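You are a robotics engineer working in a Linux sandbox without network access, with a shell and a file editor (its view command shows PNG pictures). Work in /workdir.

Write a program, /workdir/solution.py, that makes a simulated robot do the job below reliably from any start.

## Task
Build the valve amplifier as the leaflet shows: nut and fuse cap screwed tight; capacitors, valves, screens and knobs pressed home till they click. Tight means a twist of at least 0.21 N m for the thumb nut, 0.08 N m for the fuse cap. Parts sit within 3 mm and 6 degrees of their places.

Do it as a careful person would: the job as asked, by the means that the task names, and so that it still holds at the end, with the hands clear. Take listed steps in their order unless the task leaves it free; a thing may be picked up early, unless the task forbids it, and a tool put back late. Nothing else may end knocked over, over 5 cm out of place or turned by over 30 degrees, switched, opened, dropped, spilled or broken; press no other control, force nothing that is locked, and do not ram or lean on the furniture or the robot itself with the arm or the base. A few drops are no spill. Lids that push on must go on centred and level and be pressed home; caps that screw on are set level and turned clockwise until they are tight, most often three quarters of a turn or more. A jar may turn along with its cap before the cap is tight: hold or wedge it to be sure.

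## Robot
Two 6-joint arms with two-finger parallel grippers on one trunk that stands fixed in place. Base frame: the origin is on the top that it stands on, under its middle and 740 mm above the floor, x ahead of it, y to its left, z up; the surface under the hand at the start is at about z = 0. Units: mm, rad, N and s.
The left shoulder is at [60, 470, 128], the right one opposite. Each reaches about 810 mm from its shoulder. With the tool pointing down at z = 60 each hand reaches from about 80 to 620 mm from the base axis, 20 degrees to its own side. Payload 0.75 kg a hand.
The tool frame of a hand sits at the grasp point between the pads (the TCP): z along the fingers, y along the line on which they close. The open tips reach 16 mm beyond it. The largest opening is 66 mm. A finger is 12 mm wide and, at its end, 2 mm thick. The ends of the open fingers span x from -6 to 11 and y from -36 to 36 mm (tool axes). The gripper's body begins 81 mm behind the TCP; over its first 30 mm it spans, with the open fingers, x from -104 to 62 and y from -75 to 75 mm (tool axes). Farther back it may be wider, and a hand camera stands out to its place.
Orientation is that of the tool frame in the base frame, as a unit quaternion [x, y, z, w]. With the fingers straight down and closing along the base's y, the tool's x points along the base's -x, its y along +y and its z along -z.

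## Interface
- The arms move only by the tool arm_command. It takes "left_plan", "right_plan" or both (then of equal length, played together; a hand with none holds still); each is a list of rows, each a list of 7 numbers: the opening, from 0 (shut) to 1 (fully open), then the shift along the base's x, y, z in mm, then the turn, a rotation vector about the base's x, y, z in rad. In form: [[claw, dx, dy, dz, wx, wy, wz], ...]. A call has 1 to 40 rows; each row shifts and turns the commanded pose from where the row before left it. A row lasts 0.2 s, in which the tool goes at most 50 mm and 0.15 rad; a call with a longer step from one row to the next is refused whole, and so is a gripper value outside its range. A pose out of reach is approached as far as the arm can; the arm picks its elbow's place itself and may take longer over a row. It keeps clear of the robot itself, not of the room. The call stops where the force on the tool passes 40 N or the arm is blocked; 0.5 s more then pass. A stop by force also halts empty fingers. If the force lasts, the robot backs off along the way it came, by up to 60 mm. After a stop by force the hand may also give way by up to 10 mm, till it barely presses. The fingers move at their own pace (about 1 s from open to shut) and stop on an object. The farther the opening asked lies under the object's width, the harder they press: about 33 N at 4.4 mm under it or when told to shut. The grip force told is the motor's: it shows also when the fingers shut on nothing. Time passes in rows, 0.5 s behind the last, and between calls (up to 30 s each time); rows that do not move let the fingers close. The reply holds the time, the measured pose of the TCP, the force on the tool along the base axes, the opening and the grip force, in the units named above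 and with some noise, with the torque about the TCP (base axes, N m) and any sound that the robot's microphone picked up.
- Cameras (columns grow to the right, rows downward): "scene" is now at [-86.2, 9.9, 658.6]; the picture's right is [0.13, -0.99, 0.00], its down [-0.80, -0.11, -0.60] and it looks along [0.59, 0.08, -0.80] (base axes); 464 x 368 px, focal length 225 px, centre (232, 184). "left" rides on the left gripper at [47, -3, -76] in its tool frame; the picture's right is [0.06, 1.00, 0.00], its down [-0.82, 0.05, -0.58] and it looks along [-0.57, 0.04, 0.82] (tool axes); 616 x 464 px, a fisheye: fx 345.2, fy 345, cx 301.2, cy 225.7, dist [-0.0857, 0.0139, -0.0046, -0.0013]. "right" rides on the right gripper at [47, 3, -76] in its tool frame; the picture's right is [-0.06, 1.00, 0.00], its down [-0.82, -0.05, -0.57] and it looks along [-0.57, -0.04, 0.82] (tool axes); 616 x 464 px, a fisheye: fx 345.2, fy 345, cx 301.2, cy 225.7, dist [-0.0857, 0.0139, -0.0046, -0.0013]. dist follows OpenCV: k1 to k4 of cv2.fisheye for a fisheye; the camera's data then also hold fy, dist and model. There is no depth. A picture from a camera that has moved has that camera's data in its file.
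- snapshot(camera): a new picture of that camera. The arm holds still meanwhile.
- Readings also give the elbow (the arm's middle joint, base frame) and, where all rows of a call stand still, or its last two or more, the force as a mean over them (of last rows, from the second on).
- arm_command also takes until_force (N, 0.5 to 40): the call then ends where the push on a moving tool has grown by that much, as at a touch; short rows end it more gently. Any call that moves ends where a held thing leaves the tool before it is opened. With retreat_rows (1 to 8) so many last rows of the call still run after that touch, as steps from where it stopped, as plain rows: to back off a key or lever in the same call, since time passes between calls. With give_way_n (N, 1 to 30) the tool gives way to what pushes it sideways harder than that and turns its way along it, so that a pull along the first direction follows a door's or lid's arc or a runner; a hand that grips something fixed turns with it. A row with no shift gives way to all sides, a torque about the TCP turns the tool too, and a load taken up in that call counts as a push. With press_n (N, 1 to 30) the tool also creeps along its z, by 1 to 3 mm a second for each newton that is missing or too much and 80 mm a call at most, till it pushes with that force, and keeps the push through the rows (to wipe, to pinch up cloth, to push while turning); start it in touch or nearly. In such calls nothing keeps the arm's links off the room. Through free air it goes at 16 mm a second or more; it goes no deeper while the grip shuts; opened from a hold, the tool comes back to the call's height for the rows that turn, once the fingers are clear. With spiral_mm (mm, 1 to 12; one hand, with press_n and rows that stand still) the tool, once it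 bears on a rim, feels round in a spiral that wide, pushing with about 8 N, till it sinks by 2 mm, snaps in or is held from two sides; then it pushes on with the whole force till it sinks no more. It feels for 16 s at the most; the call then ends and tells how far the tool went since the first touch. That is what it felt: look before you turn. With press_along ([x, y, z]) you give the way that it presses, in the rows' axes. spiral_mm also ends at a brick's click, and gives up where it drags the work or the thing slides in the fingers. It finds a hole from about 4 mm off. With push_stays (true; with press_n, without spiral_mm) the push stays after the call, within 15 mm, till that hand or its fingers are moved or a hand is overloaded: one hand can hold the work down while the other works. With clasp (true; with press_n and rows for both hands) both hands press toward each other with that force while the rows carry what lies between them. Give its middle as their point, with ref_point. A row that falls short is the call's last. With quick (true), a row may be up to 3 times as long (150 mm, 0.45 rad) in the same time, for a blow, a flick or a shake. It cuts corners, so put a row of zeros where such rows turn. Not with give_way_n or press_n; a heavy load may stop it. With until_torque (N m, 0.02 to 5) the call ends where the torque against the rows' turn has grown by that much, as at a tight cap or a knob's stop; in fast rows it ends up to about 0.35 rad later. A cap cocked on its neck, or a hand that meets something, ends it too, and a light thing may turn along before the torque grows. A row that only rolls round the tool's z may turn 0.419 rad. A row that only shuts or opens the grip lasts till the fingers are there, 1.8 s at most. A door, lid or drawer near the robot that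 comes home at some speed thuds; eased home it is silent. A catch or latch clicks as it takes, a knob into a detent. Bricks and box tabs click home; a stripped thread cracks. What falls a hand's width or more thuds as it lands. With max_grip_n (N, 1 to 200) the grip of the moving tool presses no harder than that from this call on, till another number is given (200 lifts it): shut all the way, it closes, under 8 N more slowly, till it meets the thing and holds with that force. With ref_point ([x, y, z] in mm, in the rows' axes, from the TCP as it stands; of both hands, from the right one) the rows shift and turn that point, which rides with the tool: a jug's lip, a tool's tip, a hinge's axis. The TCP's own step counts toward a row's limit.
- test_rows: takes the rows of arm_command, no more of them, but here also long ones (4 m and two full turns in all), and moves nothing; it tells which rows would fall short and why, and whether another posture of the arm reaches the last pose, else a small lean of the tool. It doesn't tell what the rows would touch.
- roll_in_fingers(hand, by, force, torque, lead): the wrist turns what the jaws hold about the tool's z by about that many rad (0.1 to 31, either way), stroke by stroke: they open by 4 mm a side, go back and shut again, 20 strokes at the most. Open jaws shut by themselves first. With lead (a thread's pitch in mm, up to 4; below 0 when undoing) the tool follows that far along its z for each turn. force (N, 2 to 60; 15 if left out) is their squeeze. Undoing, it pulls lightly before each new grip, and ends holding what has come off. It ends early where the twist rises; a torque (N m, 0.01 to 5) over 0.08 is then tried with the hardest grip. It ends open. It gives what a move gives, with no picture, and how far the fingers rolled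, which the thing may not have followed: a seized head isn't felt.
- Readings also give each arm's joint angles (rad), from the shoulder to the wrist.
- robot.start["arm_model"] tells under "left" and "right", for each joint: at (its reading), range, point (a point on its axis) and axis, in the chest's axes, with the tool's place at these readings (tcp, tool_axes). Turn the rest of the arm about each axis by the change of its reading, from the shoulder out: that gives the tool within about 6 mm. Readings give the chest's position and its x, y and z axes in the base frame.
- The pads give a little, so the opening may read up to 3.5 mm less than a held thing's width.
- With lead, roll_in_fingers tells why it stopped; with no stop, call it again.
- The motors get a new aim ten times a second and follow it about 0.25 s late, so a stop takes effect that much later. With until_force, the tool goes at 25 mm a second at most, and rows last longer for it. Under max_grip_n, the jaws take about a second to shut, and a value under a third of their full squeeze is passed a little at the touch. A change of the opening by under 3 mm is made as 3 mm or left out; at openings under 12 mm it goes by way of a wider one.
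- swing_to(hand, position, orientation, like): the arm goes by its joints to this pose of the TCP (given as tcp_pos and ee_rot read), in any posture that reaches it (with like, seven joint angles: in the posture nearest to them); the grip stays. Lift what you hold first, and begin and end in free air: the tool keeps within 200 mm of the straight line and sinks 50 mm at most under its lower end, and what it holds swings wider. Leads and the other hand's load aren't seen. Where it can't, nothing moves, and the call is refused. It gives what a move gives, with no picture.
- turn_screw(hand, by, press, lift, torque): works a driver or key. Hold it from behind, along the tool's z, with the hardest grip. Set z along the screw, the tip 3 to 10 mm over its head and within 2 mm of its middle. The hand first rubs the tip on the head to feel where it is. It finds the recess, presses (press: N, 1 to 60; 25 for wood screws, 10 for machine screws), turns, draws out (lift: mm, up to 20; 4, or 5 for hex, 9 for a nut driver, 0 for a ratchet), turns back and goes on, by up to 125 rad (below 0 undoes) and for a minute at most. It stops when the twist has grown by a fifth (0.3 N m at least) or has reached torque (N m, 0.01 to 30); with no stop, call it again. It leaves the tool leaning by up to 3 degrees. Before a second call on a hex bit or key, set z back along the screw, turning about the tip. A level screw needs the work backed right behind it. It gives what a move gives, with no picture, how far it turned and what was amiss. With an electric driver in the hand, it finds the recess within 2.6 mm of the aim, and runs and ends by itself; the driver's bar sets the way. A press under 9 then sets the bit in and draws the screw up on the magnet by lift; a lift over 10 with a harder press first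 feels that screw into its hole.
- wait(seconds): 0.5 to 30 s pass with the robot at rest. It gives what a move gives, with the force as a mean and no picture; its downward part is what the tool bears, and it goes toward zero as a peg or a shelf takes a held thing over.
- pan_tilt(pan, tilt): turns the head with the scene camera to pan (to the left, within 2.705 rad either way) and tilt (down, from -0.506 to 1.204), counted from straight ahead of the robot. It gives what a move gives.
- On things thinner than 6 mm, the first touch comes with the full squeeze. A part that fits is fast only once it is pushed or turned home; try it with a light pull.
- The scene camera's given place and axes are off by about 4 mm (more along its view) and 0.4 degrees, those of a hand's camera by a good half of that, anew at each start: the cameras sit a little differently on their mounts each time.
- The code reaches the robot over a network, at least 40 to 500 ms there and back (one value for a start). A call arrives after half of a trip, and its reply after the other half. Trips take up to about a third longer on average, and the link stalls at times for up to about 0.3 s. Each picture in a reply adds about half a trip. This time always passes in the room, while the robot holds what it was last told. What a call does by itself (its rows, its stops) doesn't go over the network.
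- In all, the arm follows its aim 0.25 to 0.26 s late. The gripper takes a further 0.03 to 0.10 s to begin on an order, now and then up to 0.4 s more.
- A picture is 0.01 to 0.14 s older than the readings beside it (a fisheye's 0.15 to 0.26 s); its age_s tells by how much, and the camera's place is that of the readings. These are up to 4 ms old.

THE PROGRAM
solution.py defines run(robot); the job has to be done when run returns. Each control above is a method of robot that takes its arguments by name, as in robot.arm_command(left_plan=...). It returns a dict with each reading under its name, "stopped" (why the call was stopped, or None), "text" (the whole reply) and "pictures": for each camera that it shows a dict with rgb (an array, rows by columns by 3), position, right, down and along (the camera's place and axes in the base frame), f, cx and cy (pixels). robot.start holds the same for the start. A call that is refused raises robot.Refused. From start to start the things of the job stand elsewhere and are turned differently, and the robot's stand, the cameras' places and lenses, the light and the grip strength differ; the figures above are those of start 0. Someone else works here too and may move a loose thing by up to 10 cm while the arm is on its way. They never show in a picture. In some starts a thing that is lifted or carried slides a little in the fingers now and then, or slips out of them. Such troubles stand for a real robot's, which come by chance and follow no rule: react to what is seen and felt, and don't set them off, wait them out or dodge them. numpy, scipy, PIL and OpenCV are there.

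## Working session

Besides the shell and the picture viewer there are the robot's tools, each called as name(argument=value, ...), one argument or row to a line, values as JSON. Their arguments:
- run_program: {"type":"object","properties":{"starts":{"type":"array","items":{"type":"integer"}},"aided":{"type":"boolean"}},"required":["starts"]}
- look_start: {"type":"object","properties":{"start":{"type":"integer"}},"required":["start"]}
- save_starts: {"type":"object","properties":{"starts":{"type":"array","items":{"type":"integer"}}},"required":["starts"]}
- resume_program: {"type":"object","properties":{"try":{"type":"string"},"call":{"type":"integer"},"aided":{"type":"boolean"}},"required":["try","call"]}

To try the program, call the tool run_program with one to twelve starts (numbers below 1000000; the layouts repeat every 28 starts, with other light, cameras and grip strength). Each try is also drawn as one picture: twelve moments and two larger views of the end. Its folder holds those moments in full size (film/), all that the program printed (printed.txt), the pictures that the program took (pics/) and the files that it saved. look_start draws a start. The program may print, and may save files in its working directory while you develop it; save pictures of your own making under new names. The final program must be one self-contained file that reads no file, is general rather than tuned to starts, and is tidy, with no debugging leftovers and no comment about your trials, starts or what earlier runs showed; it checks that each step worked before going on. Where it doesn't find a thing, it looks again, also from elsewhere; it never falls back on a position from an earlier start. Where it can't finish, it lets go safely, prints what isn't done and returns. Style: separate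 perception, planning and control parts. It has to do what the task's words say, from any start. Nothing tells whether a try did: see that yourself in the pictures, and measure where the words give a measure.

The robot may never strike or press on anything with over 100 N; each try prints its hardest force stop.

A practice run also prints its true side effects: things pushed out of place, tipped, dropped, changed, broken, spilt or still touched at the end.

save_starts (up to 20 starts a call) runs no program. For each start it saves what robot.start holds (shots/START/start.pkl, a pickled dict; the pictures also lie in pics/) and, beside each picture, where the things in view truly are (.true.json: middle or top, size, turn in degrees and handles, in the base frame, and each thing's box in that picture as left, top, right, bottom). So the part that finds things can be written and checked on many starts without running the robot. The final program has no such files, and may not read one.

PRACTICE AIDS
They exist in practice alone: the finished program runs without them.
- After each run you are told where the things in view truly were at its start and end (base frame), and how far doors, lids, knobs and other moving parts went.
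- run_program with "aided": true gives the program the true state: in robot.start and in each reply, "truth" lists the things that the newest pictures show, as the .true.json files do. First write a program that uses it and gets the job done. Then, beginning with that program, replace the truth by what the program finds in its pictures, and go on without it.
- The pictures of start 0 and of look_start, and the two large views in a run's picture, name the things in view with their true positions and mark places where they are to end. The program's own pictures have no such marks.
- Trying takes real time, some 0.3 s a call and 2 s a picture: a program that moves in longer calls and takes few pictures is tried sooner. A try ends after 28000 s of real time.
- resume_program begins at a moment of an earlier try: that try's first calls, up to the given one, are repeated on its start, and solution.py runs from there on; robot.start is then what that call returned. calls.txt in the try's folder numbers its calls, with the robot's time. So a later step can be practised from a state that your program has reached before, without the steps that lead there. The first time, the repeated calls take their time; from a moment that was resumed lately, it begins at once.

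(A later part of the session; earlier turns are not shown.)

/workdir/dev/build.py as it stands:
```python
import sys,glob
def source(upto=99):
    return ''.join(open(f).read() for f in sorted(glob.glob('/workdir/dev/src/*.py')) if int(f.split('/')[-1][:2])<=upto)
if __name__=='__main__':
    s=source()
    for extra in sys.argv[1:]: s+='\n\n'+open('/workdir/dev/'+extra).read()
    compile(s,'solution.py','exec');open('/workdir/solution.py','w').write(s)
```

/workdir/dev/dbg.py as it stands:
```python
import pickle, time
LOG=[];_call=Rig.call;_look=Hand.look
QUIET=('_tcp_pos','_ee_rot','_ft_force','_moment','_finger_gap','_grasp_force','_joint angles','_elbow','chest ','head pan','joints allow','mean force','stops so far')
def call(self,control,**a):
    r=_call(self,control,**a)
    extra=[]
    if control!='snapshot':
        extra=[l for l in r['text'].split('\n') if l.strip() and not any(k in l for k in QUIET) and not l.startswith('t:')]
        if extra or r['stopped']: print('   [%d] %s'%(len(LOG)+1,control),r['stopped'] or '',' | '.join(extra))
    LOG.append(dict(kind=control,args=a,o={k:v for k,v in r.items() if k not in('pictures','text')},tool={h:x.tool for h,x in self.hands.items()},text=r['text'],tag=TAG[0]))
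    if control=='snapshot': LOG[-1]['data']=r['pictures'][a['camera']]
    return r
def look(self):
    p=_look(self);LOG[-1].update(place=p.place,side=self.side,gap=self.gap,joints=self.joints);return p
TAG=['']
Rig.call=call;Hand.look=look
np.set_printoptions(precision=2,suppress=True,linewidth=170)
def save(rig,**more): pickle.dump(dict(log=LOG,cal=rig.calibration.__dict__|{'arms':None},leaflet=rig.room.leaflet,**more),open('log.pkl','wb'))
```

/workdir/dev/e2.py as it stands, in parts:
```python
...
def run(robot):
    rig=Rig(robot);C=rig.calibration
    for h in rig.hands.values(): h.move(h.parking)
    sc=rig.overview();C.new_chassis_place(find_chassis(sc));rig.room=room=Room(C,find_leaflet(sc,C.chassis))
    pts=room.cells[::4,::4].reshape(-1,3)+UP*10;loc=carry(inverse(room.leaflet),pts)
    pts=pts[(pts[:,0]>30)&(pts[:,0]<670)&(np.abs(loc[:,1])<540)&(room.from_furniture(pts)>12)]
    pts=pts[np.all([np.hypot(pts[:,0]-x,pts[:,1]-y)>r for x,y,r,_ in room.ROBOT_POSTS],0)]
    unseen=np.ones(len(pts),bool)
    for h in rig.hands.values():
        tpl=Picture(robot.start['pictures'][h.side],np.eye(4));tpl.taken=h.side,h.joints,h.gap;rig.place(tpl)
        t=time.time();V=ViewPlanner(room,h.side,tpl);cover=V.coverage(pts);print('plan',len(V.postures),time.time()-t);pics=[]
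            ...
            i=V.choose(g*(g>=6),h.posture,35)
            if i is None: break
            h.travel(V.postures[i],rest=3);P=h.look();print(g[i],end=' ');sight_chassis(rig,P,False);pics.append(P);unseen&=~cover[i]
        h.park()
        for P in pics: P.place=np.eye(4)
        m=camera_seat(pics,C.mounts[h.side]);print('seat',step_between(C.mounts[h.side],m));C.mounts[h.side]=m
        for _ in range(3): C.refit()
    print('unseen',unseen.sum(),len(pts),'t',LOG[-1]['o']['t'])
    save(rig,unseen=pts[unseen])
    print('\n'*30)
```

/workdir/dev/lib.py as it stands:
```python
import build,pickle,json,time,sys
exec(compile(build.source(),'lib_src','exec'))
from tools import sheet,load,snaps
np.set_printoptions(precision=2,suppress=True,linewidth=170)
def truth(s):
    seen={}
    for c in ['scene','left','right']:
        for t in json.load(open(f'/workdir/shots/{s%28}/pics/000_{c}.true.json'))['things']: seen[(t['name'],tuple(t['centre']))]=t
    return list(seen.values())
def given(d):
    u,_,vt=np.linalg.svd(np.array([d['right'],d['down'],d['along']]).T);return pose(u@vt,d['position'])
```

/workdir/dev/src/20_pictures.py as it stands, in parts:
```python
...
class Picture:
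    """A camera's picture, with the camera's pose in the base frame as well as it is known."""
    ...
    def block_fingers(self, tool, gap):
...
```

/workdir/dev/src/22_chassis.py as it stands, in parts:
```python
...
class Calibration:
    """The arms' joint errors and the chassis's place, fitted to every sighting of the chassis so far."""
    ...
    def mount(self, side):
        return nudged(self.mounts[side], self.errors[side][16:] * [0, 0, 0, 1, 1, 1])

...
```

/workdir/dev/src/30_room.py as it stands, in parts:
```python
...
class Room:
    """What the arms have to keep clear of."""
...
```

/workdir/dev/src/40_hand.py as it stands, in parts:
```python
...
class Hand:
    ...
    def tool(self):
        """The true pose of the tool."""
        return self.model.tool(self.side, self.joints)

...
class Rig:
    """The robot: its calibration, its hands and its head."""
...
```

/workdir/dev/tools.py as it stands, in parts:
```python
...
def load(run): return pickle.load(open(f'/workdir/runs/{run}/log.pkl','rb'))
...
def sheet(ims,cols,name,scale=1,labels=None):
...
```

run_program(
  starts=[0,25,12],
)

```text
start 0: the program ran to its end; ended at 98 s after 51 calls; force stops 0; side effects: none; picture: runs/008_start0/film.png
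truly, at the start (base frame, mm): amplifier chassis middle [348.0, 50.0, 46.0], turned -90.0 degrees; ring transformer middle [306.0, 281.0, 15.0], turned -163.0 degrees; clamp disc middle [333.0, 503.0, 6.0], turned -27.0 degrees; fuse middle [368.0, -166.0, 20.0], turned -111.0 degrees; thumb nut middle [416.0, -222.0, 7.0], turned 70.0 degrees; blue capacitor middle [147.0, 90.0, 15.0], turned -35.0 degrees; blue capacitor middle [451.0, -152.0, 15.0], turned 165.0 degrees; red rectifier valve middle [221.0, -144.0, 13.0], turned 112.0 degrees; large black valve middle [598.0, 454.0, 16.0], turned 178.0 degrees; large black valve middle [409.0, 277.0, 16.0], turned 124.0 degrees; small green valve middle [514.0, 365.0, 10.0], turned -3.0 degrees; valve screen middle [107.0, -8.0, 15.0], turned 62.0 degrees; small green valve middle [358.0, -254.0, 10.0], turned -146.0 degrees; valve screen middle [171.0, 355.0, 15.0], turned -126.0 degrees; small green valve middle [223.0, 435.0, 10.0], turned 142.0 degrees; valve screen middle [537.0, -204.0, 15.0], turned 108.0 degrees
truly, at the end (base frame, mm): amplifier chassis middle [348.0, 50.0, 46.0], turned -90.0 degrees; ring transformer middle [306.0, 281.0, 15.0], turned -163.0 degrees; clamp disc middle [333.0, 503.0, 6.0], turned -27.0 degrees; fuse middle [368.0, -166.0, 20.0], turned -111.0 degrees; thumb nut middle [416.0, -222.0, 7.0], turned 70.0 degrees; blue capacitor middle [147.0, 90.0, 15.0], turned -35.0 degrees; blue capacitor middle [451.0, -152.0, 15.0], turned 165.0 degrees; red rectifier valve middle [221.0, -144.0, 13.0], turned 112.0 degrees; large black valve middle [598.0, 454.0, 16.0], turned 178.0 degrees; large black valve middle [409.0, 277.0, 16.0], turned 124.0 degrees; small green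 valve middle [514.0, 365.0, 10.0], turned -3.0 degrees; valve screen middle [107.0, -8.0, 15.0], turned 62.0 degrees; small green valve middle [358.0, -254.0, 10.0], turned -146.0 degrees; valve screen middle [171.0, 355.0, 15.0], turned -126.0 degrees; small green valve middle [223.0, 435.0, 10.0], turned 142.0 degrees; valve screen middle [537.0, -204.0, 15.0], turned 108.0 degrees
plan 2331 5.50647234916687
left 0.83 [-2.1  7.2  5.5] [-2.8 -2.2 -1.9]
left 0.90 [-0.8  1.3 -0.7] [-0.3  0.1 -0.4]
left 0.82 [-3.7 -1.1  1. ] [0.1 0.4 0.4]
left 0.85 [-1.1 -2.7 -0.9] [0.4 0.1 0. ]
left 0.97 [ 2.6 -6.8 -1.2] [ 1.1  0.  -0.2]
left 0.88 [-0.1 -3.9  1.3] [ 1.   0.2 -0.1]
245.0 left 0.00 [0. 0. 0.] [0. 0. 0.]
89.0 left 0.51 [14.  -3.3  9.5] [-0.1  1.9  0.3]
66.0 left 1.00 [0.6 0.4 1.7] [0.2 0.4 0. ]
31.0 left 0.00 [0. 0. 0.] [0. 0. 0.]
19.0 left 0.83 [ 2.1 -1.  -1.4] [0.6 0.2 0.2]
15.0 left 0.00 [0. 0. 0.] [0. 0. 0.]
seat [ 0.63 -1.55 -3.55 -0.    0.    0.  ]
plan 1779 4.842156171798706
right 0.95 [-1.2 -5.6  4.6] [ 2.7 -0.1  1. ]
right 0.98 [ 0.8  2.  -1. ] [-0.5 -0.1  0.2]
right 0.66 [-6.2  9.2  4. ] [-1.2 -0.8  0.6]
right 0.98 [-1.7 -1.4 -0.5] [ 0.4 -0.3 -0.3]
right 0.99 [-2.1 -3.9 -2. ] [ 0.  -0.5  0.3]
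right 0.95 [-0.9 -1.6  1. ] [ 0.4 -0.   0.1]
172.0 right 0.82 [-8.5 -8.5  4.6] [ 1.5 -1.4 -0.6]
104.0 right 1.00 [-8.  -3.6  0.4] [ 0.8 -0.9 -0.2]
55.0 right 0.00 [0. 0. 0.] [0. 0. 0.]
24.0 right 0.90 [-1.2 -0.1  3.1] [-0.1 -0.2 -0.2]
15.0 right 0.77 [-9.2 -5.  -4.9] [ 1.3  0.  -1. ]
seat [ 2.26 -0.15 -2.57  0.    0.    0.  ]
unseen 7 1270 t 97.8

start 25: the program ran to its end; ended at 108 s after 57 calls; force stops 0; side effects: none; picture: runs/008_start25/film.png
truly, at the start (base frame, mm): amplifier chassis middle [327.0, 293.0, 46.0], turned 96.0 degrees; ring transformer middle [412.0, 577.0, 15.0], turned -98.0 degrees; clamp disc middle [326.0, 723.0, 6.0], turned -9.0 degrees; fuse middle [305.0, 92.0, 20.0], turned -88.0 degrees; thumb nut middle [444.0, -155.0, 7.0], turned -12.0 degrees; blue capacitor middle [557.0, -62.0, 15.0], turned -166.0 degrees; blue capacitor middle [307.0, 30.0, 15.0], turned 137.0 degrees; red rectifier valve middle [294.0, -61.0, 13.0], turned -170.0 degrees; large black valve middle [520.0, 581.0, 16.0], turned -27.0 degrees; large black valve middle [177.0, 563.0, 16.0], turned 6.0 degrees; small green valve middle [482.0, 306.0, 10.0], turned 137.0 degrees; valve screen middle [512.0, 12.0, 15.0], turned -12.0 degrees; small green valve middle [244.0, 34.0, 10.0], turned -6.0 degrees; valve screen middle [677.0, 612.0, 15.0], turned 149.0 degrees; small green valve middle [586.0, 676.0, 10.0], turned -47.0 degrees; valve screen middle [469.0, -71.0, 15.0], turned -87.0 degrees
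truly, at the end (base frame, mm): amplifier chassis middle [327.0, 293.0, 46.0], turned 96.0 degrees; ring transformer middle [412.0, 577.0, 15.0], turned -98.0 degrees; clamp disc middle [326.0, 723.0, 6.0], turned -9.0 degrees; fuse middle [305.0, 92.0, 20.0], turned -88.0 degrees; thumb nut middle [444.0, -155.0, 7.0], turned -12.0 degrees; blue capacitor middle [557.0, -62.0, 15.0], turned -166.0 degrees; blue capacitor middle [307.0, 30.0, 15.0], turned 137.0 degrees; red rectifier valve middle [294.0, -61.0, 13.0], turned -170.0 degrees; large black valve middle [520.0, 581.0, 16.0], turned -27.0 degrees; large black valve middle [177.0, 563.0, 16.0], turned 6.0 degrees; small green valve middle [482.0, 306.0, 10.0], turned 137.0 degrees; valve screen middle [512.0, 12.0, 15.0], turned -12.0 degrees; small green valve middle [244.0, 34.0, 10.0], turned -6.0 degrees; valve screen middle [677.0, 612.0, 15.0], turned 149.0 degrees; small green valve middle [586.0, 676.0, 10.0], turned -47.0 degrees; valve screen middle [469.0, -71.0, 15.0], turned -87.0 degrees
plan 2372 3.671276092529297
left 0.73 [11.8 -2.3  3.2] [ 2.2 -0.  -2.8]
left 0.90 [ 3.5 -3.2 -1.8] [-0.2  0.3  0.4]
left 0.88 [ -3.3  -8.2 -11.2] [0.7 0.2 0.2]
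left 0.91 [ 1.6 -1.6  2.3] [ 0.1  0.2 -0.2]
left 0.96 [-1.8 -4.8 -1.2] [ 1.1 -0.3 -0.2]
left 0.83 [ 2.2 -4.9 -1.9] [ 0.5  0.  -0. ]
188.0 left 0.83 [ 4.6 -2.1  0.1] [ 0.3  0.9 -0.3]
128.0 left 0.00 [0. 0. 0.] [0. 0. 0.]
74.0 left 0.00 [0. 0. 0.] [0. 0. 0.]
31.0 left 0.58 [-0.2 -2.9  6.6] [-0.8 -0.1 -0.6]
21.0 left 0.94 [ 1.2 -2.9  0.9] [-0.   0.1 -0.4]
19.0 left 0.85 [-1.  -5.5  2.4] [-0.  -0.  -0.1]
7.0 left 0.00 [0. 0. 0.] [0. 0. 0.]
6.0 left 0.51 [ 1.6 -2.3 -2.5] [1.2 1.2 0.4]
seat [ 4.16  3.45 -2.42 -0.    0.    0.  ]
plan 892 2.757436752319336
right 0.74 [ 0.3 -3.2  1.6] [0.4 0.1 0.1]
right 0.79 [-1.8  0.3 -2.5] [ 0.5 -0.4 -0.1]
right 0.69 [ 6.6  3.6 -4.9] [-2.1  0.4 -0.6]
right 0.88 [-2.5 -4.7 -2.2] [ 0.5 -0.2  0. ]
right 0.78 [ 0.9 -1.9  6.8] [0.4 0.  0. ]
right 0.70 [ 0.7 -1.7  5.2] [0.3 0.4 0.2]
119.0 right 0.00 [0. 0. 0.] [0. 0. 0.]
87.0 right 0.00 [0. 0. 0.] [0. 0. 0.]
39.0 right 0.00 [0. 0. 0.] [0. 0. 0.]
22.0 right 0.59 [ 2.8 -6.9 -5. ] [ 0.4 -0.6  0.3]
6.0 right 0.00 [0. 0. 0.] [0. 0. 0.]
6.0 right 0.00 [0. 0. 0.] [0. 0. 0.]
seat [-2.29  1.38  0.4   0.    0.    0.  ]
unseen 16 1321 t 108.4

start 12: the program ran to its end; ended at 96 s after 49 calls; force stops 0; side effects: none; picture: runs/008_start12/film.png
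truly, at the start (base frame, mm): amplifier chassis middle [200.0, 192.0, 46.0], turned 2.0 degrees; ring transformer middle [306.0, 457.0, 15.0], turned 42.0 degrees; clamp disc middle [242.0, 372.0, 6.0], turned 84.0 degrees; fuse middle [229.0, -4.0, 20.0], turned -97.0 degrees; thumb nut middle [347.0, -245.0, 7.0], turned 11.0 degrees; blue capacitor middle [435.0, 208.0, 15.0], turned 135.0 degrees; blue capacitor middle [202.0, -238.0, 15.0], turned 147.0 degrees; red rectifier valve middle [403.0, -20.0, 13.0], turned 121.0 degrees; large black valve middle [627.0, 432.0, 16.0], turned -108.0 degrees; large black valve middle [238.0, 558.0, 16.0], turned -43.0 degrees; small green valve middle [451.0, 94.0, 10.0], turned 129.0 degrees; valve screen middle [445.0, -251.0, 15.0], turned 0.0 degrees; small green valve middle [135.0, 14.0, 10.0], turned 28.0 degrees; valve screen middle [393.0, 405.0, 15.0], turned 144.0 degrees; small green valve middle [469.0, 298.0, 10.0], turned -153.0 degrees; valve screen middle [461.0, 0.0, 15.0], turned 107.0 degrees
truly, at the end (base frame, mm): amplifier chassis middle [200.0, 192.0, 46.0], turned 2.0 degrees; ring transformer middle [306.0, 457.0, 15.0], turned 42.0 degrees; clamp disc middle [242.0, 372.0, 6.0], turned 84.0 degrees; fuse middle [229.0, -4.0, 20.0], turned -97.0 degrees; thumb nut middle [347.0, -245.0, 7.0], turned 11.0 degrees; blue capacitor middle [435.0, 208.0, 15.0], turned 135.0 degrees; blue capacitor middle [202.0, -238.0, 15.0], turned 147.0 degrees; red rectifier valve middle [403.0, -20.0, 13.0], turned 121.0 degrees; large black valve middle [627.0, 432.0, 16.0], turned -108.0 degrees; large black valve middle [238.0, 558.0, 16.0], turned -43.0 degrees; small green valve middle [451.0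, 94.0, 10.0], turned 129.0 degrees; valve screen middle [445.0, -251.0, 15.0], turned 0.0 degrees; small green valve middle [135.0, 14.0, 10.0], turned 28.0 degrees; valve screen middle [393.0, 405.0, 15.0], turned 144.0 degrees; small green valve middle [469.0, 298.0, 10.0], turned -153.0 degrees; valve screen middle [461.0, 0.0, 15.0], turned 107.0 degrees
plan 2320 5.100198745727539
left 0.85 [2.3 5.2 0.6] [ 1.7  1.6 -3.4]
left 0.97 [ 4.4  2.9 -4. ] [-0.1  0.4  0.2]
left 0.84 [-4.7  2.3 -0.7] [-0.1 -0.3  0.1]
left 0.99 [-3.8  1.6  2.4] [-0.1 -0.1  0.1]
left 0.97 [-0.3 -1.6 -0.7] [0.4 0.2 0.3]
left 0.96 [-1.3  0.5  0.6] [ 0.1  0.  -0. ]
257.0 left 0.86 [  5.1 -10.7  -7.3] [ 1.1  1.6 -1.1]
119.0 left 0.90 [-0.9 -2.7 -6.9] [ 0.   0.8 -0. ]
38.0 left 0.00 [0. 0. 0.] [0. 0. 0.]
35.0 left 0.87 [ 9.6 -8.8  1.3] [ 1.   1.6 -1. ]
6.0 left 1.00 [ 1.  -1.4  1.2] [0.  0.6 0.2]
6.0 left 0.00 [0. 0. 0.] [0. 0. 0.]
seat [ 1.14  1.35 -0.19 -0.01  0.    0.  ]
plan 1710 4.208827972412109
right 0.90 [ 2.6 -7.8  0.9] [ 1.5  4.7 -2.8]
right 0.96 [-5.  -2.7 -4.8] [-0.4 -0.4 -1. ]
right 0.94 [-9.8 -3.5 -4.2] [ 0.8 -0.8 -0.4]
right 0.97 [-7.8  1.6 -3.5] [ 0.3 -0.5 -0.4]
right 0.97 [-4.4  1.5  0.5] [-0.2 -0.  -0.2]
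right 0.98 [ 2.8 -5.  -0. ] [ 0.6 -0.4 -0.1]
203.0 right 0.00 [0. 0. 0.] [0. 0. 0.]
124.0 right 0.00 [0. 0. 0.] [0. 0. 0.]
31.0 right 0.70 [ 7.  -5.1  2.5] [-0.6  0.7  0.3]
21.0 right 0.00 [0. 0. 0.] [0. 0. 0.]
seat [ 3.76 -1.83  0.81 -0.    0.    0.  ]
unseen 3 1283 t 96.4
```

```bash
cd /workdir/dev; cat >> lib.py <<'E'
def session(run):
    D=load(run);C=Calibration();C.__dict__.update({k:v for k,v in D['cal'].items() if k!='arms'})
    room=Room(C,D['leaflet']);pics=[]
    for i,e in enumerate(D['log']):
        if 'joints' in e:
            T=C.tool(e['side'],e['joints']);P=Picture(e['data'],T@C.mount(e['side']));P.block_fingers(T,e['gap']);P.taken=e['side'],e['joints'],e['gap'];P.tag=e['tag'];P.index=i+1;P.tool=T;pics.append(P)
    return D,C,room,pics
E
cat > t10.py <<'E'
from lib import *
D,C,room,pics=session('008_start12')
sheet([P.rgb for P in pics[:20]],5,'a',0.65,[f'{i} {P.tag}' for i,P in enumerate(pics)])
E
OMP_NUM_THREADS=1 python3 t10.py
```

```text
(no output)
```

View /workdir/v/a.png

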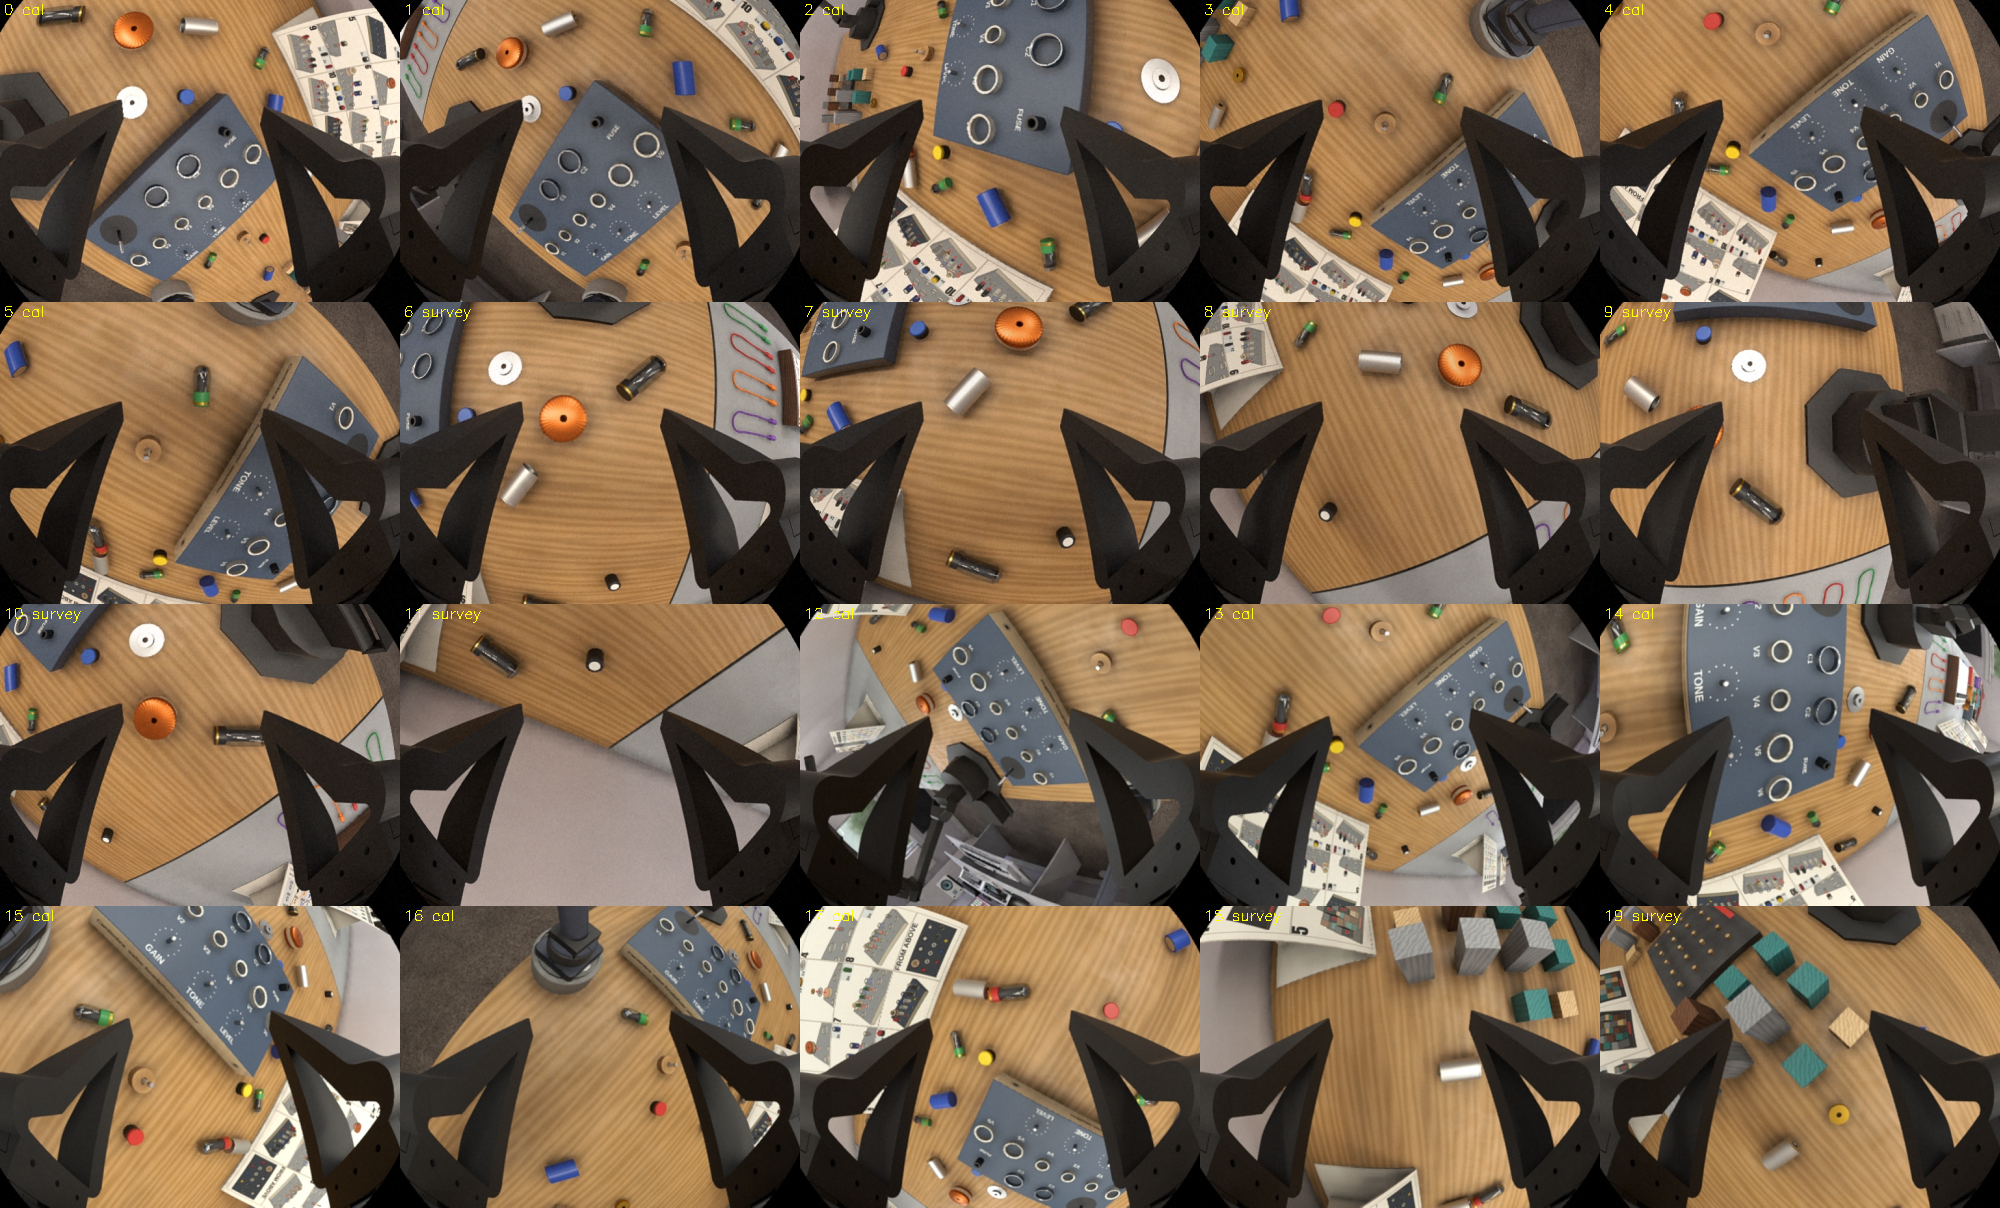

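```bash
cd /workdir/dev; python3 - <<'E'
s=open('e2.py').read()
s=s.replace("    rig=Rig(robot);C=rig.calibration\n","    global print\n    _p=print;print=lambda *a,**k:None\n    rig=Rig(robot);C=rig.calibration\n").replace("    print('\\n'*30)\n","")
s=s.replace("    save(rig,unseen=pts[unseen])","    save(rig,unseen=pts[unseen]);_p([e['o']['stopped'] for e in LOG if e['o']['stopped']],sum('short' in e['text'] or 'would' in e['text'] for e in LOG))")
open('e2.py','w').write(s)
E
python3 build.py dbg.py e2.py
```

```text
(no output)
```

run_program(
  starts=[1,15,22,9,18,23,27,2,19,7],
)

```text
start 1: the program ran to its end; ended at 106 s after 49 calls; force stops 0; side effects: none; picture: runs/009_start1/film.png
truly, at the start (base frame, mm): amplifier chassis middle [320.0, 61.0, 46.0], turned 10.0 degrees; ring transformer middle [298.0, 508.0, 15.0], turned 96.0 degrees; clamp disc middle [413.0, 263.0, 6.0], turned 0.0 degrees; fuse middle [288.0, -119.0, 20.0], turned -74.0 degrees; thumb nut middle [610.0, -238.0, 7.0], turned -95.0 degrees; blue capacitor middle [366.0, -101.0, 15.0], turned -103.0 degrees; blue capacitor middle [425.0, -223.0, 15.0], turned 45.0 degrees; red rectifier valve middle [442.0, -109.0, 13.0], turned 154.0 degrees; large black valve middle [409.0, 403.0, 16.0], turned 58.0 degrees; large black valve middle [266.0, 421.0, 16.0], turned 41.0 degrees; small green valve middle [141.0, 249.0, 10.0], turned -150.0 degrees; valve screen middle [245.0, -255.0, 15.0], turned 72.0 degrees; small green valve middle [438.0, -330.0, 10.0], turned -46.0 degrees; valve screen middle [548.0, 383.0, 15.0], turned 5.0 degrees; small green valve middle [321.0, 259.0, 10.0], turned 51.0 degrees; valve screen middle [530.0, -338.0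, 15.0], turned 77.0 degrees
truly, at the end (base frame, mm): amplifier chassis middle [320.0, 61.0, 46.0], turned 10.0 degrees; ring transformer middle [298.0, 508.0, 15.0], turned 96.0 degrees; clamp disc middle [413.0, 263.0, 6.0], turned 0.0 degrees; fuse middle [288.0, -119.0, 20.0], turned -74.0 degrees; thumb nut middle [610.0, -238.0, 7.0], turned -95.0 degrees; blue capacitor middle [366.0, -101.0, 15.0], turned -103.0 degrees; blue capacitor middle [425.0, -223.0, 15.0], turned 45.0 degrees; red rectifier valve middle [442.0, -109.0, 13.0], turned 154.0 degrees; large black valve middle [409.0, 403.0, 16.0], turned 58.0 degrees; large black valve middle [266.0, 421.0, 16.0], turned 41.0 degrees; small green valve middle [141.0, 249.0, 10.0], turned -150.0 degrees; valve screen middle [245.0, -255.0, 15.0], turned 72.0 degrees; small green valve middle [438.0, -330.0, 10.0], turned -46.0 degrees; valve screen middle [548.0, 383.0, 15.0], turned 5.0 degrees; small green valve middle [321.0, 259.0, 10.0], turned 51.0 degrees; valve screen middle [530.0, -338.0, 15.0], turned 77.0 degrees
[] 0

start 15: the program ran to its end; ended at 104 s after 49 calls; force stops 0; side effects: none; picture: runs/009_start15/film.png
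truly, at the start (base frame, mm): amplifier chassis middle [394.0, 44.0, 46.0], turned -90.0 degrees; ring transformer middle [571.0, 356.0, 15.0], turned 174.0 degrees; clamp disc middle [339.0, 263.0, 6.0], turned 88.0 degrees; fuse middle [257.0, -116.0, 20.0], turned -107.0 degrees; thumb nut middle [182.0, -314.0, 7.0], turned 172.0 degrees; blue capacitor middle [502.0, -184.0, 15.0], turned 58.0 degrees; blue capacitor middle [423.0, -317.0, 15.0], turned -50.0 degrees; red rectifier valve middle [226.0, -42.0, 13.0], turned -117.0 degrees; large black valve middle [465.0, 276.0, 16.0], turned 85.0 degrees; large black valve middle [129.0, 126.0, 16.0], turned -67.0 degrees; small green valve middle [511.0, 392.0, 10.0], turned 98.0 degrees; valve screen middle [325.0, -257.0, 15.0], turned 64.0 degrees; small green valve middle [510.0, -239.0, 10.0], turned 6.0 degrees; valve screen middle [118.0, 292.0, 15.0], turned 121.0 degrees; small green valve middle [211.0, 182.0, 10.0], turned -76.0 degrees; valve screen middle [591.0, -169.0, 15.0], turned -179.0 degrees
truly, at the end (base frame, mm): amplifier chassis middle [394.0, 44.0, 46.0], turned -90.0 degrees; ring transformer middle [571.0, 356.0, 15.0], turned 174.0 degrees; clamp disc middle [339.0, 263.0, 6.0], turned 88.0 degrees; fuse middle [257.0, -116.0, 20.0], turned -107.0 degrees; thumb nut middle [182.0, -314.0, 7.0], turned 172.0 degrees; blue capacitor middle [502.0, -184.0, 15.0], turned 58.0 degrees; blue capacitor middle [423.0, -317.0, 15.0], turned -50.0 degrees; red rectifier valve middle [226.0, -42.0, 13.0], turned -117.0 degrees; large black valve middle [465.0, 276.0, 16.0], turned 85.0 degrees; large black valve middle [129.0, 126.0, 16.0], turned -67.0 degrees; small green valve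 middle [511.0, 392.0, 10.0], turned 98.0 degrees; valve screen middle [325.0, -257.0, 15.0], turned 64.0 degrees; small green valve middle [510.0, -239.0, 10.0], turned 6.0 degrees; valve screen middle [118.0, 292.0, 15.0], turned 121.0 degrees; small green valve middle [211.0, 182.0, 10.0], turned -76.0 degrees; valve screen middle [591.0, -169.0, 15.0], turned -179.0 degrees
[] 0

start 22: the program ran to its end; ended at 103 s after 51 calls; force stops 0; side effects: none; picture: runs/009_start22/film.png
truly, at the start (base frame, mm): amplifier chassis middle [298.0, 0.0, 46.0], turned -90.0 degrees; ring transformer middle [162.0, 304.0, 15.0], turned -106.0 degrees; clamp disc middle [299.0, 320.0, 6.0], turned 115.0 degrees; fuse middle [252.0, -206.0, 20.0], turned -102.0 degrees; thumb nut middle [431.0, -316.0, 7.0], turned -86.0 degrees; blue capacitor middle [224.0, -264.0, 15.0], turned -87.0 degrees; blue capacitor middle [135.0, 29.0, 15.0], turned -45.0 degrees; red rectifier valve middle [340.0, -208.0, 13.0], turned -146.0 degrees; large black valve middle [475.0, 426.0, 16.0], turned -52.0 degrees; large black valve middle [344.0, 231.0, 16.0], turned -95.0 degrees; small green valve middle [455.0, 257.0, 10.0], turned -90.0 degrees; valve screen middle [502.0, -289.0, 15.0], turned 166.0 degrees; small green valve middle [410.0, -193.0, 10.0], turned -70.0 degrees; valve screen middle [61.0, 135.0, 15.0], turned 43.0 degrees; small green valve middle [586.0, 241.0, 10.0], turned 81.0 degrees; valve screen middle [324.0, -286.0, 15.0], turned 72.0 degrees
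truly, at the end (base frame, mm): amplifier chassis middle [298.0, 0.0, 46.0], turned -90.0 degrees; ring transformer middle [162.0, 304.0, 15.0], turned -106.0 degrees; clamp disc middle [299.0, 320.0, 6.0], turned 115.0 degrees; fuse middle [252.0, -206.0, 20.0], turned -102.0 degrees; thumb nut middle [431.0, -316.0, 7.0], turned -86.0 degrees; blue capacitor middle [224.0, -264.0, 15.0], turned -87.0 degrees; blue capacitor middle [135.0, 29.0, 15.0], turned -45.0 degrees; red rectifier valve middle [340.0, -208.0, 13.0], turned -146.0 degrees; large black valve middle [475.0, 426.0, 16.0], turned -52.0 degrees; large black valve middle [344.0, 231.0, 16.0], turned -95.0 degrees; small green valve middle [455.0, 257.0, 10.0], turned -90.0 degrees; valve screen middle [502.0, -289.0, 15.0], turned 166.0 degrees; small green valve middle [410.0, -193.0, 10.0], turned -70.0 degrees; valve screen middle [61.0, 135.0, 15.0], turned 43.0 degrees; small green valve middle [586.0, 241.0, 10.0], turned 81.0 degrees; valve screen middle [324.0, -286.0, 15.0], turned 72.0 degrees
[] 0

start 9: the program ran to its end; ended at 116 s after 49 calls; force stops 0; side effects: none; picture: runs/009_start9/film.png
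truly, at the start (base frame, mm): amplifier chassis middle [235.0, 74.0, 46.0], turned 2.0 degrees; ring transformer middle [359.0, 274.0, 15.0], turned -121.0 degrees; clamp disc middle [225.0, 264.0, 6.0], turned 164.0 degrees; fuse middle [363.0, -186.0, 20.0], turned -126.0 degrees; thumb nut middle [437.0, -277.0, 7.0], turned -100.0 degrees; blue capacitor middle [468.0, -48.0, 15.0], turned 93.0 degrees; blue capacitor middle [501.0, -140.0, 15.0], turned 6.0 degrees; red rectifier valve middle [160.0, -121.0, 13.0], turned -1.0 degrees; large black valve middle [599.0, 377.0, 16.0], turned 14.0 degrees; large black valve middle [389.0, 366.0, 16.0], turned -147.0 degrees; small green valve middle [295.0, 434.0, 10.0], turned -71.0 degrees; valve screen middle [263.0, -292.0, 15.0], turned 71.0 degrees; small green valve middle [327.0, -93.0, 10.0], turned 103.0 degrees; valve screen middle [495.0, 385.0, 15.0], turned -54.0 degrees; small green valve middle [494.0, 197.0, 10.0], turned 121.0 degrees; valve screen middle [421.0, -144.0, 15.0], turned -90.0 degrees
truly, at the end (base frame, mm): amplifier chassis middle [235.0, 74.0, 46.0], turned 2.0 degrees; ring transformer middle [359.0, 274.0, 15.0], turned -121.0 degrees; clamp disc middle [225.0, 264.0, 6.0], turned 164.0 degrees; fuse middle [363.0, -186.0, 20.0], turned -126.0 degrees; blue capacitor middle [468.0, -48.0, 15.0], turned 93.0 degrees; blue capacitor middle [501.0, -140.0, 15.0], turned 6.0 degrees; red rectifier valve middle [160.0, -121.0, 13.0], turned -1.0 degrees; large black valve middle [599.0, 377.0, 16.0], turned 14.0 degrees; large black valve middle [389.0, 366.0, 16.0], turned -147.0 degrees; small green valve middle [295.0, 434.0, 10.0], turned -71.0 degrees; valve screen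 middle [263.0, -292.0, 15.0], turned 71.0 degrees; small green valve middle [327.0, -93.0, 10.0], turned 103.0 degrees; valve screen middle [495.0, 385.0, 15.0], turned -54.0 degrees; small green valve middle [494.0, 197.0, 10.0], turned 121.0 degrees; valve screen middle [421.0, -144.0, 15.0], turned -90.0 degrees; red knob middle [208.0, -271.0, 10.0], turned -133.0 degrees
[] 0

start 18: the program ran to its end; ended at 107 s after 51 calls; force stops 0; side effects: none; picture: runs/009_start18/film.png
truly, at the start (base frame, mm): amplifier chassis middle [228.0, 67.0, 46.0], turned 176.0 degrees; ring transformer middle [186.0, 263.0, 15.0], turned 82.0 degrees; clamp disc middle [417.0, 227.0, 6.0], turned -40.0 degrees; fuse middle [326.0, -97.0, 20.0], turned -114.0 degrees; thumb nut middle [327.0, -330.0, 7.0], turned 65.0 degrees; blue capacitor middle [90.0, -138.0, 15.0], turned -127.0 degrees; blue capacitor middle [312.0, -223.0, 15.0], turned 167.0 degrees; red rectifier valve middle [395.0, -272.0, 13.0], turned 114.0 degrees; large black valve middle [311.0, 237.0, 16.0], turned -67.0 degrees; large black valve middle [491.0, 320.0, 16.0], turned 101.0 degrees; small green valve middle [401.0, 374.0, 10.0], turned -133.0 degrees; valve screen middle [433.0, -185.0, 15.0], turned 152.0 degrees; small green valve middle [388.0, -86.0, 10.0], turned 55.0 degrees; valve screen middle [420.0, 476.0, 15.0], turned -179.0 degrees; small green valve middle [387.0, 304.0, 10.0], turned -36.0 degrees; valve screen middle [189.0, -210.0, 15.0], turned 36.0 degrees
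truly, at the end (base frame, mm): amplifier chassis middle [228.0, 67.0, 46.0], turned 176.0 degrees; ring transformer middle [186.0, 263.0, 15.0], turned 82.0 degrees; clamp disc middle [417.0, 227.0, 6.0], turned -40.0 degrees; fuse middle [326.0, -97.0, 20.0], turned -114.0 degrees; thumb nut middle [327.0, -330.0, 7.0], turned 65.0 degrees; blue capacitor middle [90.0, -138.0, 15.0], turned -127.0 degrees; blue capacitor middle [312.0, -223.0, 15.0], turned 167.0 degrees; red rectifier valve middle [395.0, -272.0, 13.0], turned 114.0 degrees; large black valve middle [311.0, 237.0, 16.0], turned -67.0 degrees; large black valve middle [491.0, 320.0, 16.0], turned 101.0 degrees; small green valve middle [401.0, 374.0, 10.0], turned -133.0 degrees; valve screen middle [433.0, -185.0, 15.0], turned 152.0 degrees; small green valve middle [388.0, -86.0, 10.0], turned 55.0 degrees; valve screen middle [420.0, 476.0, 15.0], turned -179.0 degrees; small green valve middle [387.0, 304.0, 10.0], turned -36.0 degrees; valve screen middle [189.0, -210.0, 15.0], turned 36.0 degrees
[] 0

start 23: the program ran to its end; ended at 104 s after 47 calls; force stops 0; side effects: none; picture: runs/009_start23/film.png
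truly, at the start (base frame, mm): amplifier chassis middle [193.0, 60.0, 46.0], turned 101.0 degrees; ring transformer middle [564.0, 308.0, 15.0], turned 93.0 degrees; clamp disc middle [499.0, 417.0, 6.0], turned 3.0 degrees; fuse middle [373.0, -206.0, 20.0], turned -105.0 degrees; thumb nut middle [415.0, -13.0, 7.0], turned -95.0 degrees; blue capacitor middle [121.0, -193.0, 15.0], turned -163.0 degrees; blue capacitor middle [458.0, -104.0, 15.0], turned 81.0 degrees; red rectifier valve middle [543.0, -362.0, 13.0], turned -69.0 degrees; large black valve middle [269.0, 336.0, 16.0], turned 135.0 degrees; large black valve middle [93.0, 309.0, 16.0], turned -101.0 degrees; small green valve middle [386.0, 125.0, 10.0], turned 67.0 degrees; valve screen middle [302.0, -283.0, 15.0], turned -88.0 degrees; small green valve middle [367.0, -72.0, 10.0], turned 165.0 degrees; valve screen middle [326.0, 443.0, 15.0], turned 84.0 degrees; small green valve middle [447.0, 67.0, 10.0], turned -68.0 degrees; valve screen middle [503.0, -239.0, 15.0], turned 103.0 degrees
truly, at the end (base frame, mm): amplifier chassis middle [193.0, 60.0, 46.0], turned 101.0 degrees; ring transformer middle [564.0, 308.0, 15.0], turned 93.0 degrees; clamp disc middle [499.0, 417.0, 6.0], turned 3.0 degrees; fuse middle [373.0, -206.0, 20.0], turned -105.0 degrees; thumb nut middle [415.0, -13.0, 7.0], turned -95.0 degrees; blue capacitor middle [121.0, -193.0, 15.0], turned -163.0 degrees; blue capacitor middle [458.0, -104.0, 15.0], turned 81.0 degrees; red rectifier valve middle [543.0, -362.0, 13.0], turned -69.0 degrees; large black valve middle [269.0, 336.0, 16.0], turned 135.0 degrees; large black valve middle [93.0, 309.0, 16.0], turned -101.0 degrees; small green valve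 middle [386.0, 125.0, 10.0], turned 67.0 degrees; valve screen middle [302.0, -283.0, 15.0], turned -88.0 degrees; small green valve middle [367.0, -72.0, 10.0], turned 165.0 degrees; valve screen middle [326.0, 443.0, 15.0], turned 84.0 degrees; small green valve middle [447.0, 67.0, 10.0], turned -68.0 degrees; valve screen middle [503.0, -239.0, 15.0], turned 103.0 degrees
[] 0

start 27: the program ran to its end; ended at 107 s after 49 calls; force stops 0; side effects: none; picture: runs/009_start27/film.png
truly, at the start (base frame, mm): amplifier chassis middle [303.0, 144.0, 46.0], turned 176.0 degrees; ring transformer middle [310.0, 311.0, 15.0], turned -151.0 degrees; clamp disc middle [454.0, 393.0, 6.0], turned 180.0 degrees; fuse middle [269.0, -38.0, 20.0], turned -71.0 degrees; thumb nut middle [331.0, 2.0, 7.0], turned -9.0 degrees; blue capacitor middle [389.0, -84.0, 15.0], turned -173.0 degrees; blue capacitor middle [414.0, -223.0, 15.0], turned -88.0 degrees; red rectifier valve middle [157.0, -59.0, 13.0], turned -57.0 degrees; large black valve middle [95.0, 327.0, 16.0], turned -75.0 degrees; large black valve middle [370.0, 541.0, 16.0], turned -89.0 degrees; small green valve middle [275.0, 415.0, 10.0], turned -33.0 degrees; valve screen middle [437.0, -148.0, 15.0], turned -161.0 degrees; small green valve middle [393.0, -291.0, 10.0], turned 106.0 degrees; valve screen middle [207.0, 516.0, 15.0], turned 178.0 degrees; small green valve middle [297.0, 566.0, 10.0], turned -100.0 degrees; valve screen middle [571.0, -128.0, 15.0], turned -143.0 degrees
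truly, at the end (base frame, mm): amplifier chassis middle [303.0, 144.0, 46.0], turned 176.0 degrees; ring transformer middle [310.0, 311.0, 15.0], turned -151.0 degrees; clamp disc middle [454.0, 393.0, 6.0], turned 180.0 degrees; fuse middle [269.0, -38.0, 20.0], turned -71.0 degrees; thumb nut middle [331.0, 2.0, 7.0], turned -9.0 degrees; blue capacitor middle [389.0, -84.0, 15.0], turned -173.0 degrees; blue capacitor middle [414.0, -223.0, 15.0], turned -88.0 degrees; red rectifier valve middle [157.0, -59.0, 13.0], turned -57.0 degrees; large black valve middle [95.0, 327.0, 16.0], turned -75.0 degrees; large black valve middle [370.0, 541.0, 16.0], turned -89.0 degrees; small green valve middle [275.0, 415.0, 10.0], turned -33.0 degrees; valve screen middle [437.0, -148.0, 15.0], turned -161.0 degrees; small green valve middle [393.0, -291.0, 10.0], turned 106.0 degrees; valve screen middle [207.0, 516.0, 15.0], turned 178.0 degrees; small green valve middle [297.0, 566.0, 10.0], turned -100.0 degrees; valve screen middle [571.0, -128.0, 15.0], turned -143.0 degrees
[] 0

start 2: the program ran to its end; ended at 122 s after 47 calls; force stops 0; side effects: none; picture: runs/009_start2/film.png
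truly, at the start (base frame, mm): amplifier chassis middle [296.0, 2.0, 46.0], turned -83.0 degrees; ring transformer middle [98.0, 308.0, 15.0], turned -132.0 degrees; clamp disc middle [218.0, 265.0, 6.0], turned -173.0 degrees; fuse middle [224.0, -241.0, 20.0], turned -85.0 degrees; thumb nut middle [435.0, -318.0, 7.0], turned 104.0 degrees; blue capacitor middle [428.0, -236.0, 15.0], turned 24.0 degrees; blue capacitor middle [276.0, -402.0, 15.0], turned -41.0 degrees; red rectifier valve middle [351.0, -270.0, 13.0], turned 119.0 degrees; large black valve middle [382.0, 226.0, 16.0], turned -6.0 degrees; large black valve middle [507.0, 326.0, 16.0], turned -33.0 degrees; small green valve middle [321.0, 411.0, 10.0], turned 141.0 degrees; valve screen middle [87.0, -189.0, 15.0], turned -27.0 degrees; small green valve middle [113.0, -256.0, 10.0], turned -57.0 degrees; valve screen middle [103.0, 26.0, 15.0], turned -146.0 degrees; small green valve middle [530.0, 253.0, 10.0], turned 91.0 degrees; valve screen middle [279.0, -327.0, 15.0], turned 76.0 degrees
truly, at the end (base frame, mm): amplifier chassis middle [296.0, 2.0, 46.0], turned -83.0 degrees; ring transformer middle [98.0, 308.0, 15.0], turned -132.0 degrees; clamp disc middle [218.0, 265.0, 6.0], turned -173.0 degrees; fuse middle [224.0, -241.0, 20.0], turned -85.0 degrees; thumb nut middle [435.0, -318.0, 7.0], turned 104.0 degrees; blue capacitor middle [428.0, -236.0, 15.0], turned 24.0 degrees; blue capacitor middle [276.0, -402.0, 15.0], turned -41.0 degrees; red rectifier valve middle [351.0, -270.0, 13.0], turned 119.0 degrees; large black valve middle [382.0, 226.0, 16.0], turned -6.0 degrees; large black valve middle [507.0, 326.0, 16.0], turned -33.0 degrees; small green valve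 middle [321.0, 411.0, 10.0], turned 141.0 degrees; valve screen middle [87.0, -189.0, 15.0], turned -27.0 degrees; small green valve middle [113.0, -256.0, 10.0], turned -57.0 degrees; valve screen middle [103.0, 26.0, 15.0], turned -146.0 degrees; small green valve middle [530.0, 253.0, 10.0], turned 91.0 degrees; valve screen middle [279.0, -327.0, 15.0], turned 76.0 degrees
[] 0

start 19: the program ran to its end; ended at 109 s after 47 calls; force stops 0; side effects: none; picture: runs/009_start19/film.png
truly, at the start (base frame, mm): amplifier chassis middle [195.0, 196.0, 46.0], turned 0.0 degrees; ring transformer middle [310.0, 610.0, 15.0], turned 12.0 degrees; clamp disc middle [506.0, 530.0, 6.0], turned 101.0 degrees; fuse middle [307.0, 41.0, 20.0], turned -80.0 degrees; thumb nut middle [350.0, -86.0, 7.0], turned 32.0 degrees; blue capacitor middle [475.0, 234.0, 15.0], turned 58.0 degrees; blue capacitor middle [455.0, -27.0, 15.0], turned 12.0 degrees; red rectifier valve middle [553.0, -98.0, 13.0], turned 120.0 degrees; large black valve middle [359.0, 462.0, 16.0], turned -65.0 degrees; large black valve middle [445.0, 303.0, 16.0], turned 20.0 degrees; small green valve middle [290.0, 458.0, 10.0], turned -123.0 degrees; valve screen middle [370.0, -189.0, 15.0], turned 75.0 degrees; small green valve middle [459.0, 96.0, 10.0], turned 75.0 degrees; valve screen middle [503.0, 445.0, 15.0], turned 47.0 degrees; small green valve middle [419.0, 579.0, 10.0], turned -54.0 degrees; valve screen middle [232.0, 31.0, 15.0], turned -145.0 degrees
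truly, at the end (base frame, mm): amplifier chassis middle [195.0, 196.0, 46.0], turned 0.0 degrees; ring transformer middle [310.0, 610.0, 15.0], turned 12.0 degrees; clamp disc middle [506.0, 530.0, 6.0], turned 101.0 degrees; fuse middle [307.0, 41.0, 20.0], turned -80.0 degrees; thumb nut middle [350.0, -86.0, 7.0], turned 32.0 degrees; blue capacitor middle [475.0, 234.0, 15.0], turned 58.0 degrees; blue capacitor middle [455.0, -27.0, 15.0], turned 12.0 degrees; red rectifier valve middle [553.0, -98.0, 13.0], turned 120.0 degrees; large black valve middle [359.0, 462.0, 16.0], turned -65.0 degrees; large black valve middle [445.0, 303.0, 16.0], turned 20.0 degrees; small green valve middle [290.0, 458.0, 10.0], turned -123.0 degrees; valve screen middle [370.0, -189.0, 15.0], turned 75.0 degrees; small green valve middle [459.0, 96.0, 10.0], turned 75.0 degrees; valve screen middle [503.0, 445.0, 15.0], turned 47.0 degrees; small green valve middle [419.0, 579.0, 10.0], turned -54.0 degrees; valve screen middle [232.0, 31.0, 15.0], turned -145.0 degrees
[] 0

start 7: the program ran to its end; ended at 104 s after 51 calls; force stops 0; side effects: none; picture: runs/009_start7/film.png
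truly, at the start (base frame, mm): amplifier chassis middle [269.0, 96.0, 46.0], turned -177.0 degrees; ring transformer middle [162.0, 290.0, 15.0], turned 5.0 degrees; clamp disc middle [607.0, 351.0, 6.0], turned 113.0 degrees; fuse middle [237.0, -79.0, 20.0], turned -104.0 degrees; thumb nut middle [398.0, -95.0, 7.0], turned -96.0 degrees; blue capacitor middle [391.0, -179.0, 15.0], turned 39.0 degrees; blue capacitor middle [335.0, -86.0, 15.0], turned -102.0 degrees; red rectifier valve middle [638.0, -228.0, 13.0], turned 16.0 degrees; large black valve middle [509.0, 459.0, 16.0], turned -121.0 degrees; large black valve middle [292.0, 381.0, 16.0], turned 154.0 degrees; small green valve middle [413.0, 257.0, 10.0], turned 11.0 degrees; valve screen middle [118.0, -289.0, 15.0], turned 64.0 degrees; small green valve middle [543.0, -188.0, 10.0], turned -90.0 degrees; valve screen middle [528.0, 364.0, 15.0], turned 109.0 degrees; small green valve middle [347.0, 291.0, 10.0], turned -147.0 degrees; valve screen middle [294.0, -340.0, 15.0], turned 143.0 degrees
truly, at the end (base frame, mm): amplifier chassis middle [269.0, 96.0, 46.0], turned -177.0 degrees; ring transformer middle [162.0, 290.0, 15.0], turned 5.0 degrees; clamp disc middle [607.0, 351.0, 6.0], turned 113.0 degrees; fuse middle [237.0, -79.0, 20.0], turned -104.0 degrees; thumb nut middle [398.0, -95.0, 7.0], turned -96.0 degrees; blue capacitor middle [391.0, -179.0, 15.0], turned 39.0 degrees; blue capacitor middle [335.0, -86.0, 15.0], turned -102.0 degrees; red rectifier valve middle [638.0, -228.0, 13.0], turned 16.0 degrees; large black valve middle [509.0, 459.0, 16.0], turned -121.0 degrees; large black valve middle [292.0, 381.0, 16.0], turned 154.0 degrees; small green valve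 middle [413.0, 257.0, 10.0], turned 11.0 degrees; valve screen middle [118.0, -289.0, 15.0], turned 64.0 degrees; valve screen middle [528.0, 364.0, 15.0], turned 109.0 degrees; small green valve middle [347.0, 291.0, 10.0], turned -147.0 degrees; valve screen middle [294.0, -340.0, 15.0], turned 143.0 degrees; blue knob middle [394.0, 403.0, 10.0], turned 24.0 degrees
[] 0
```

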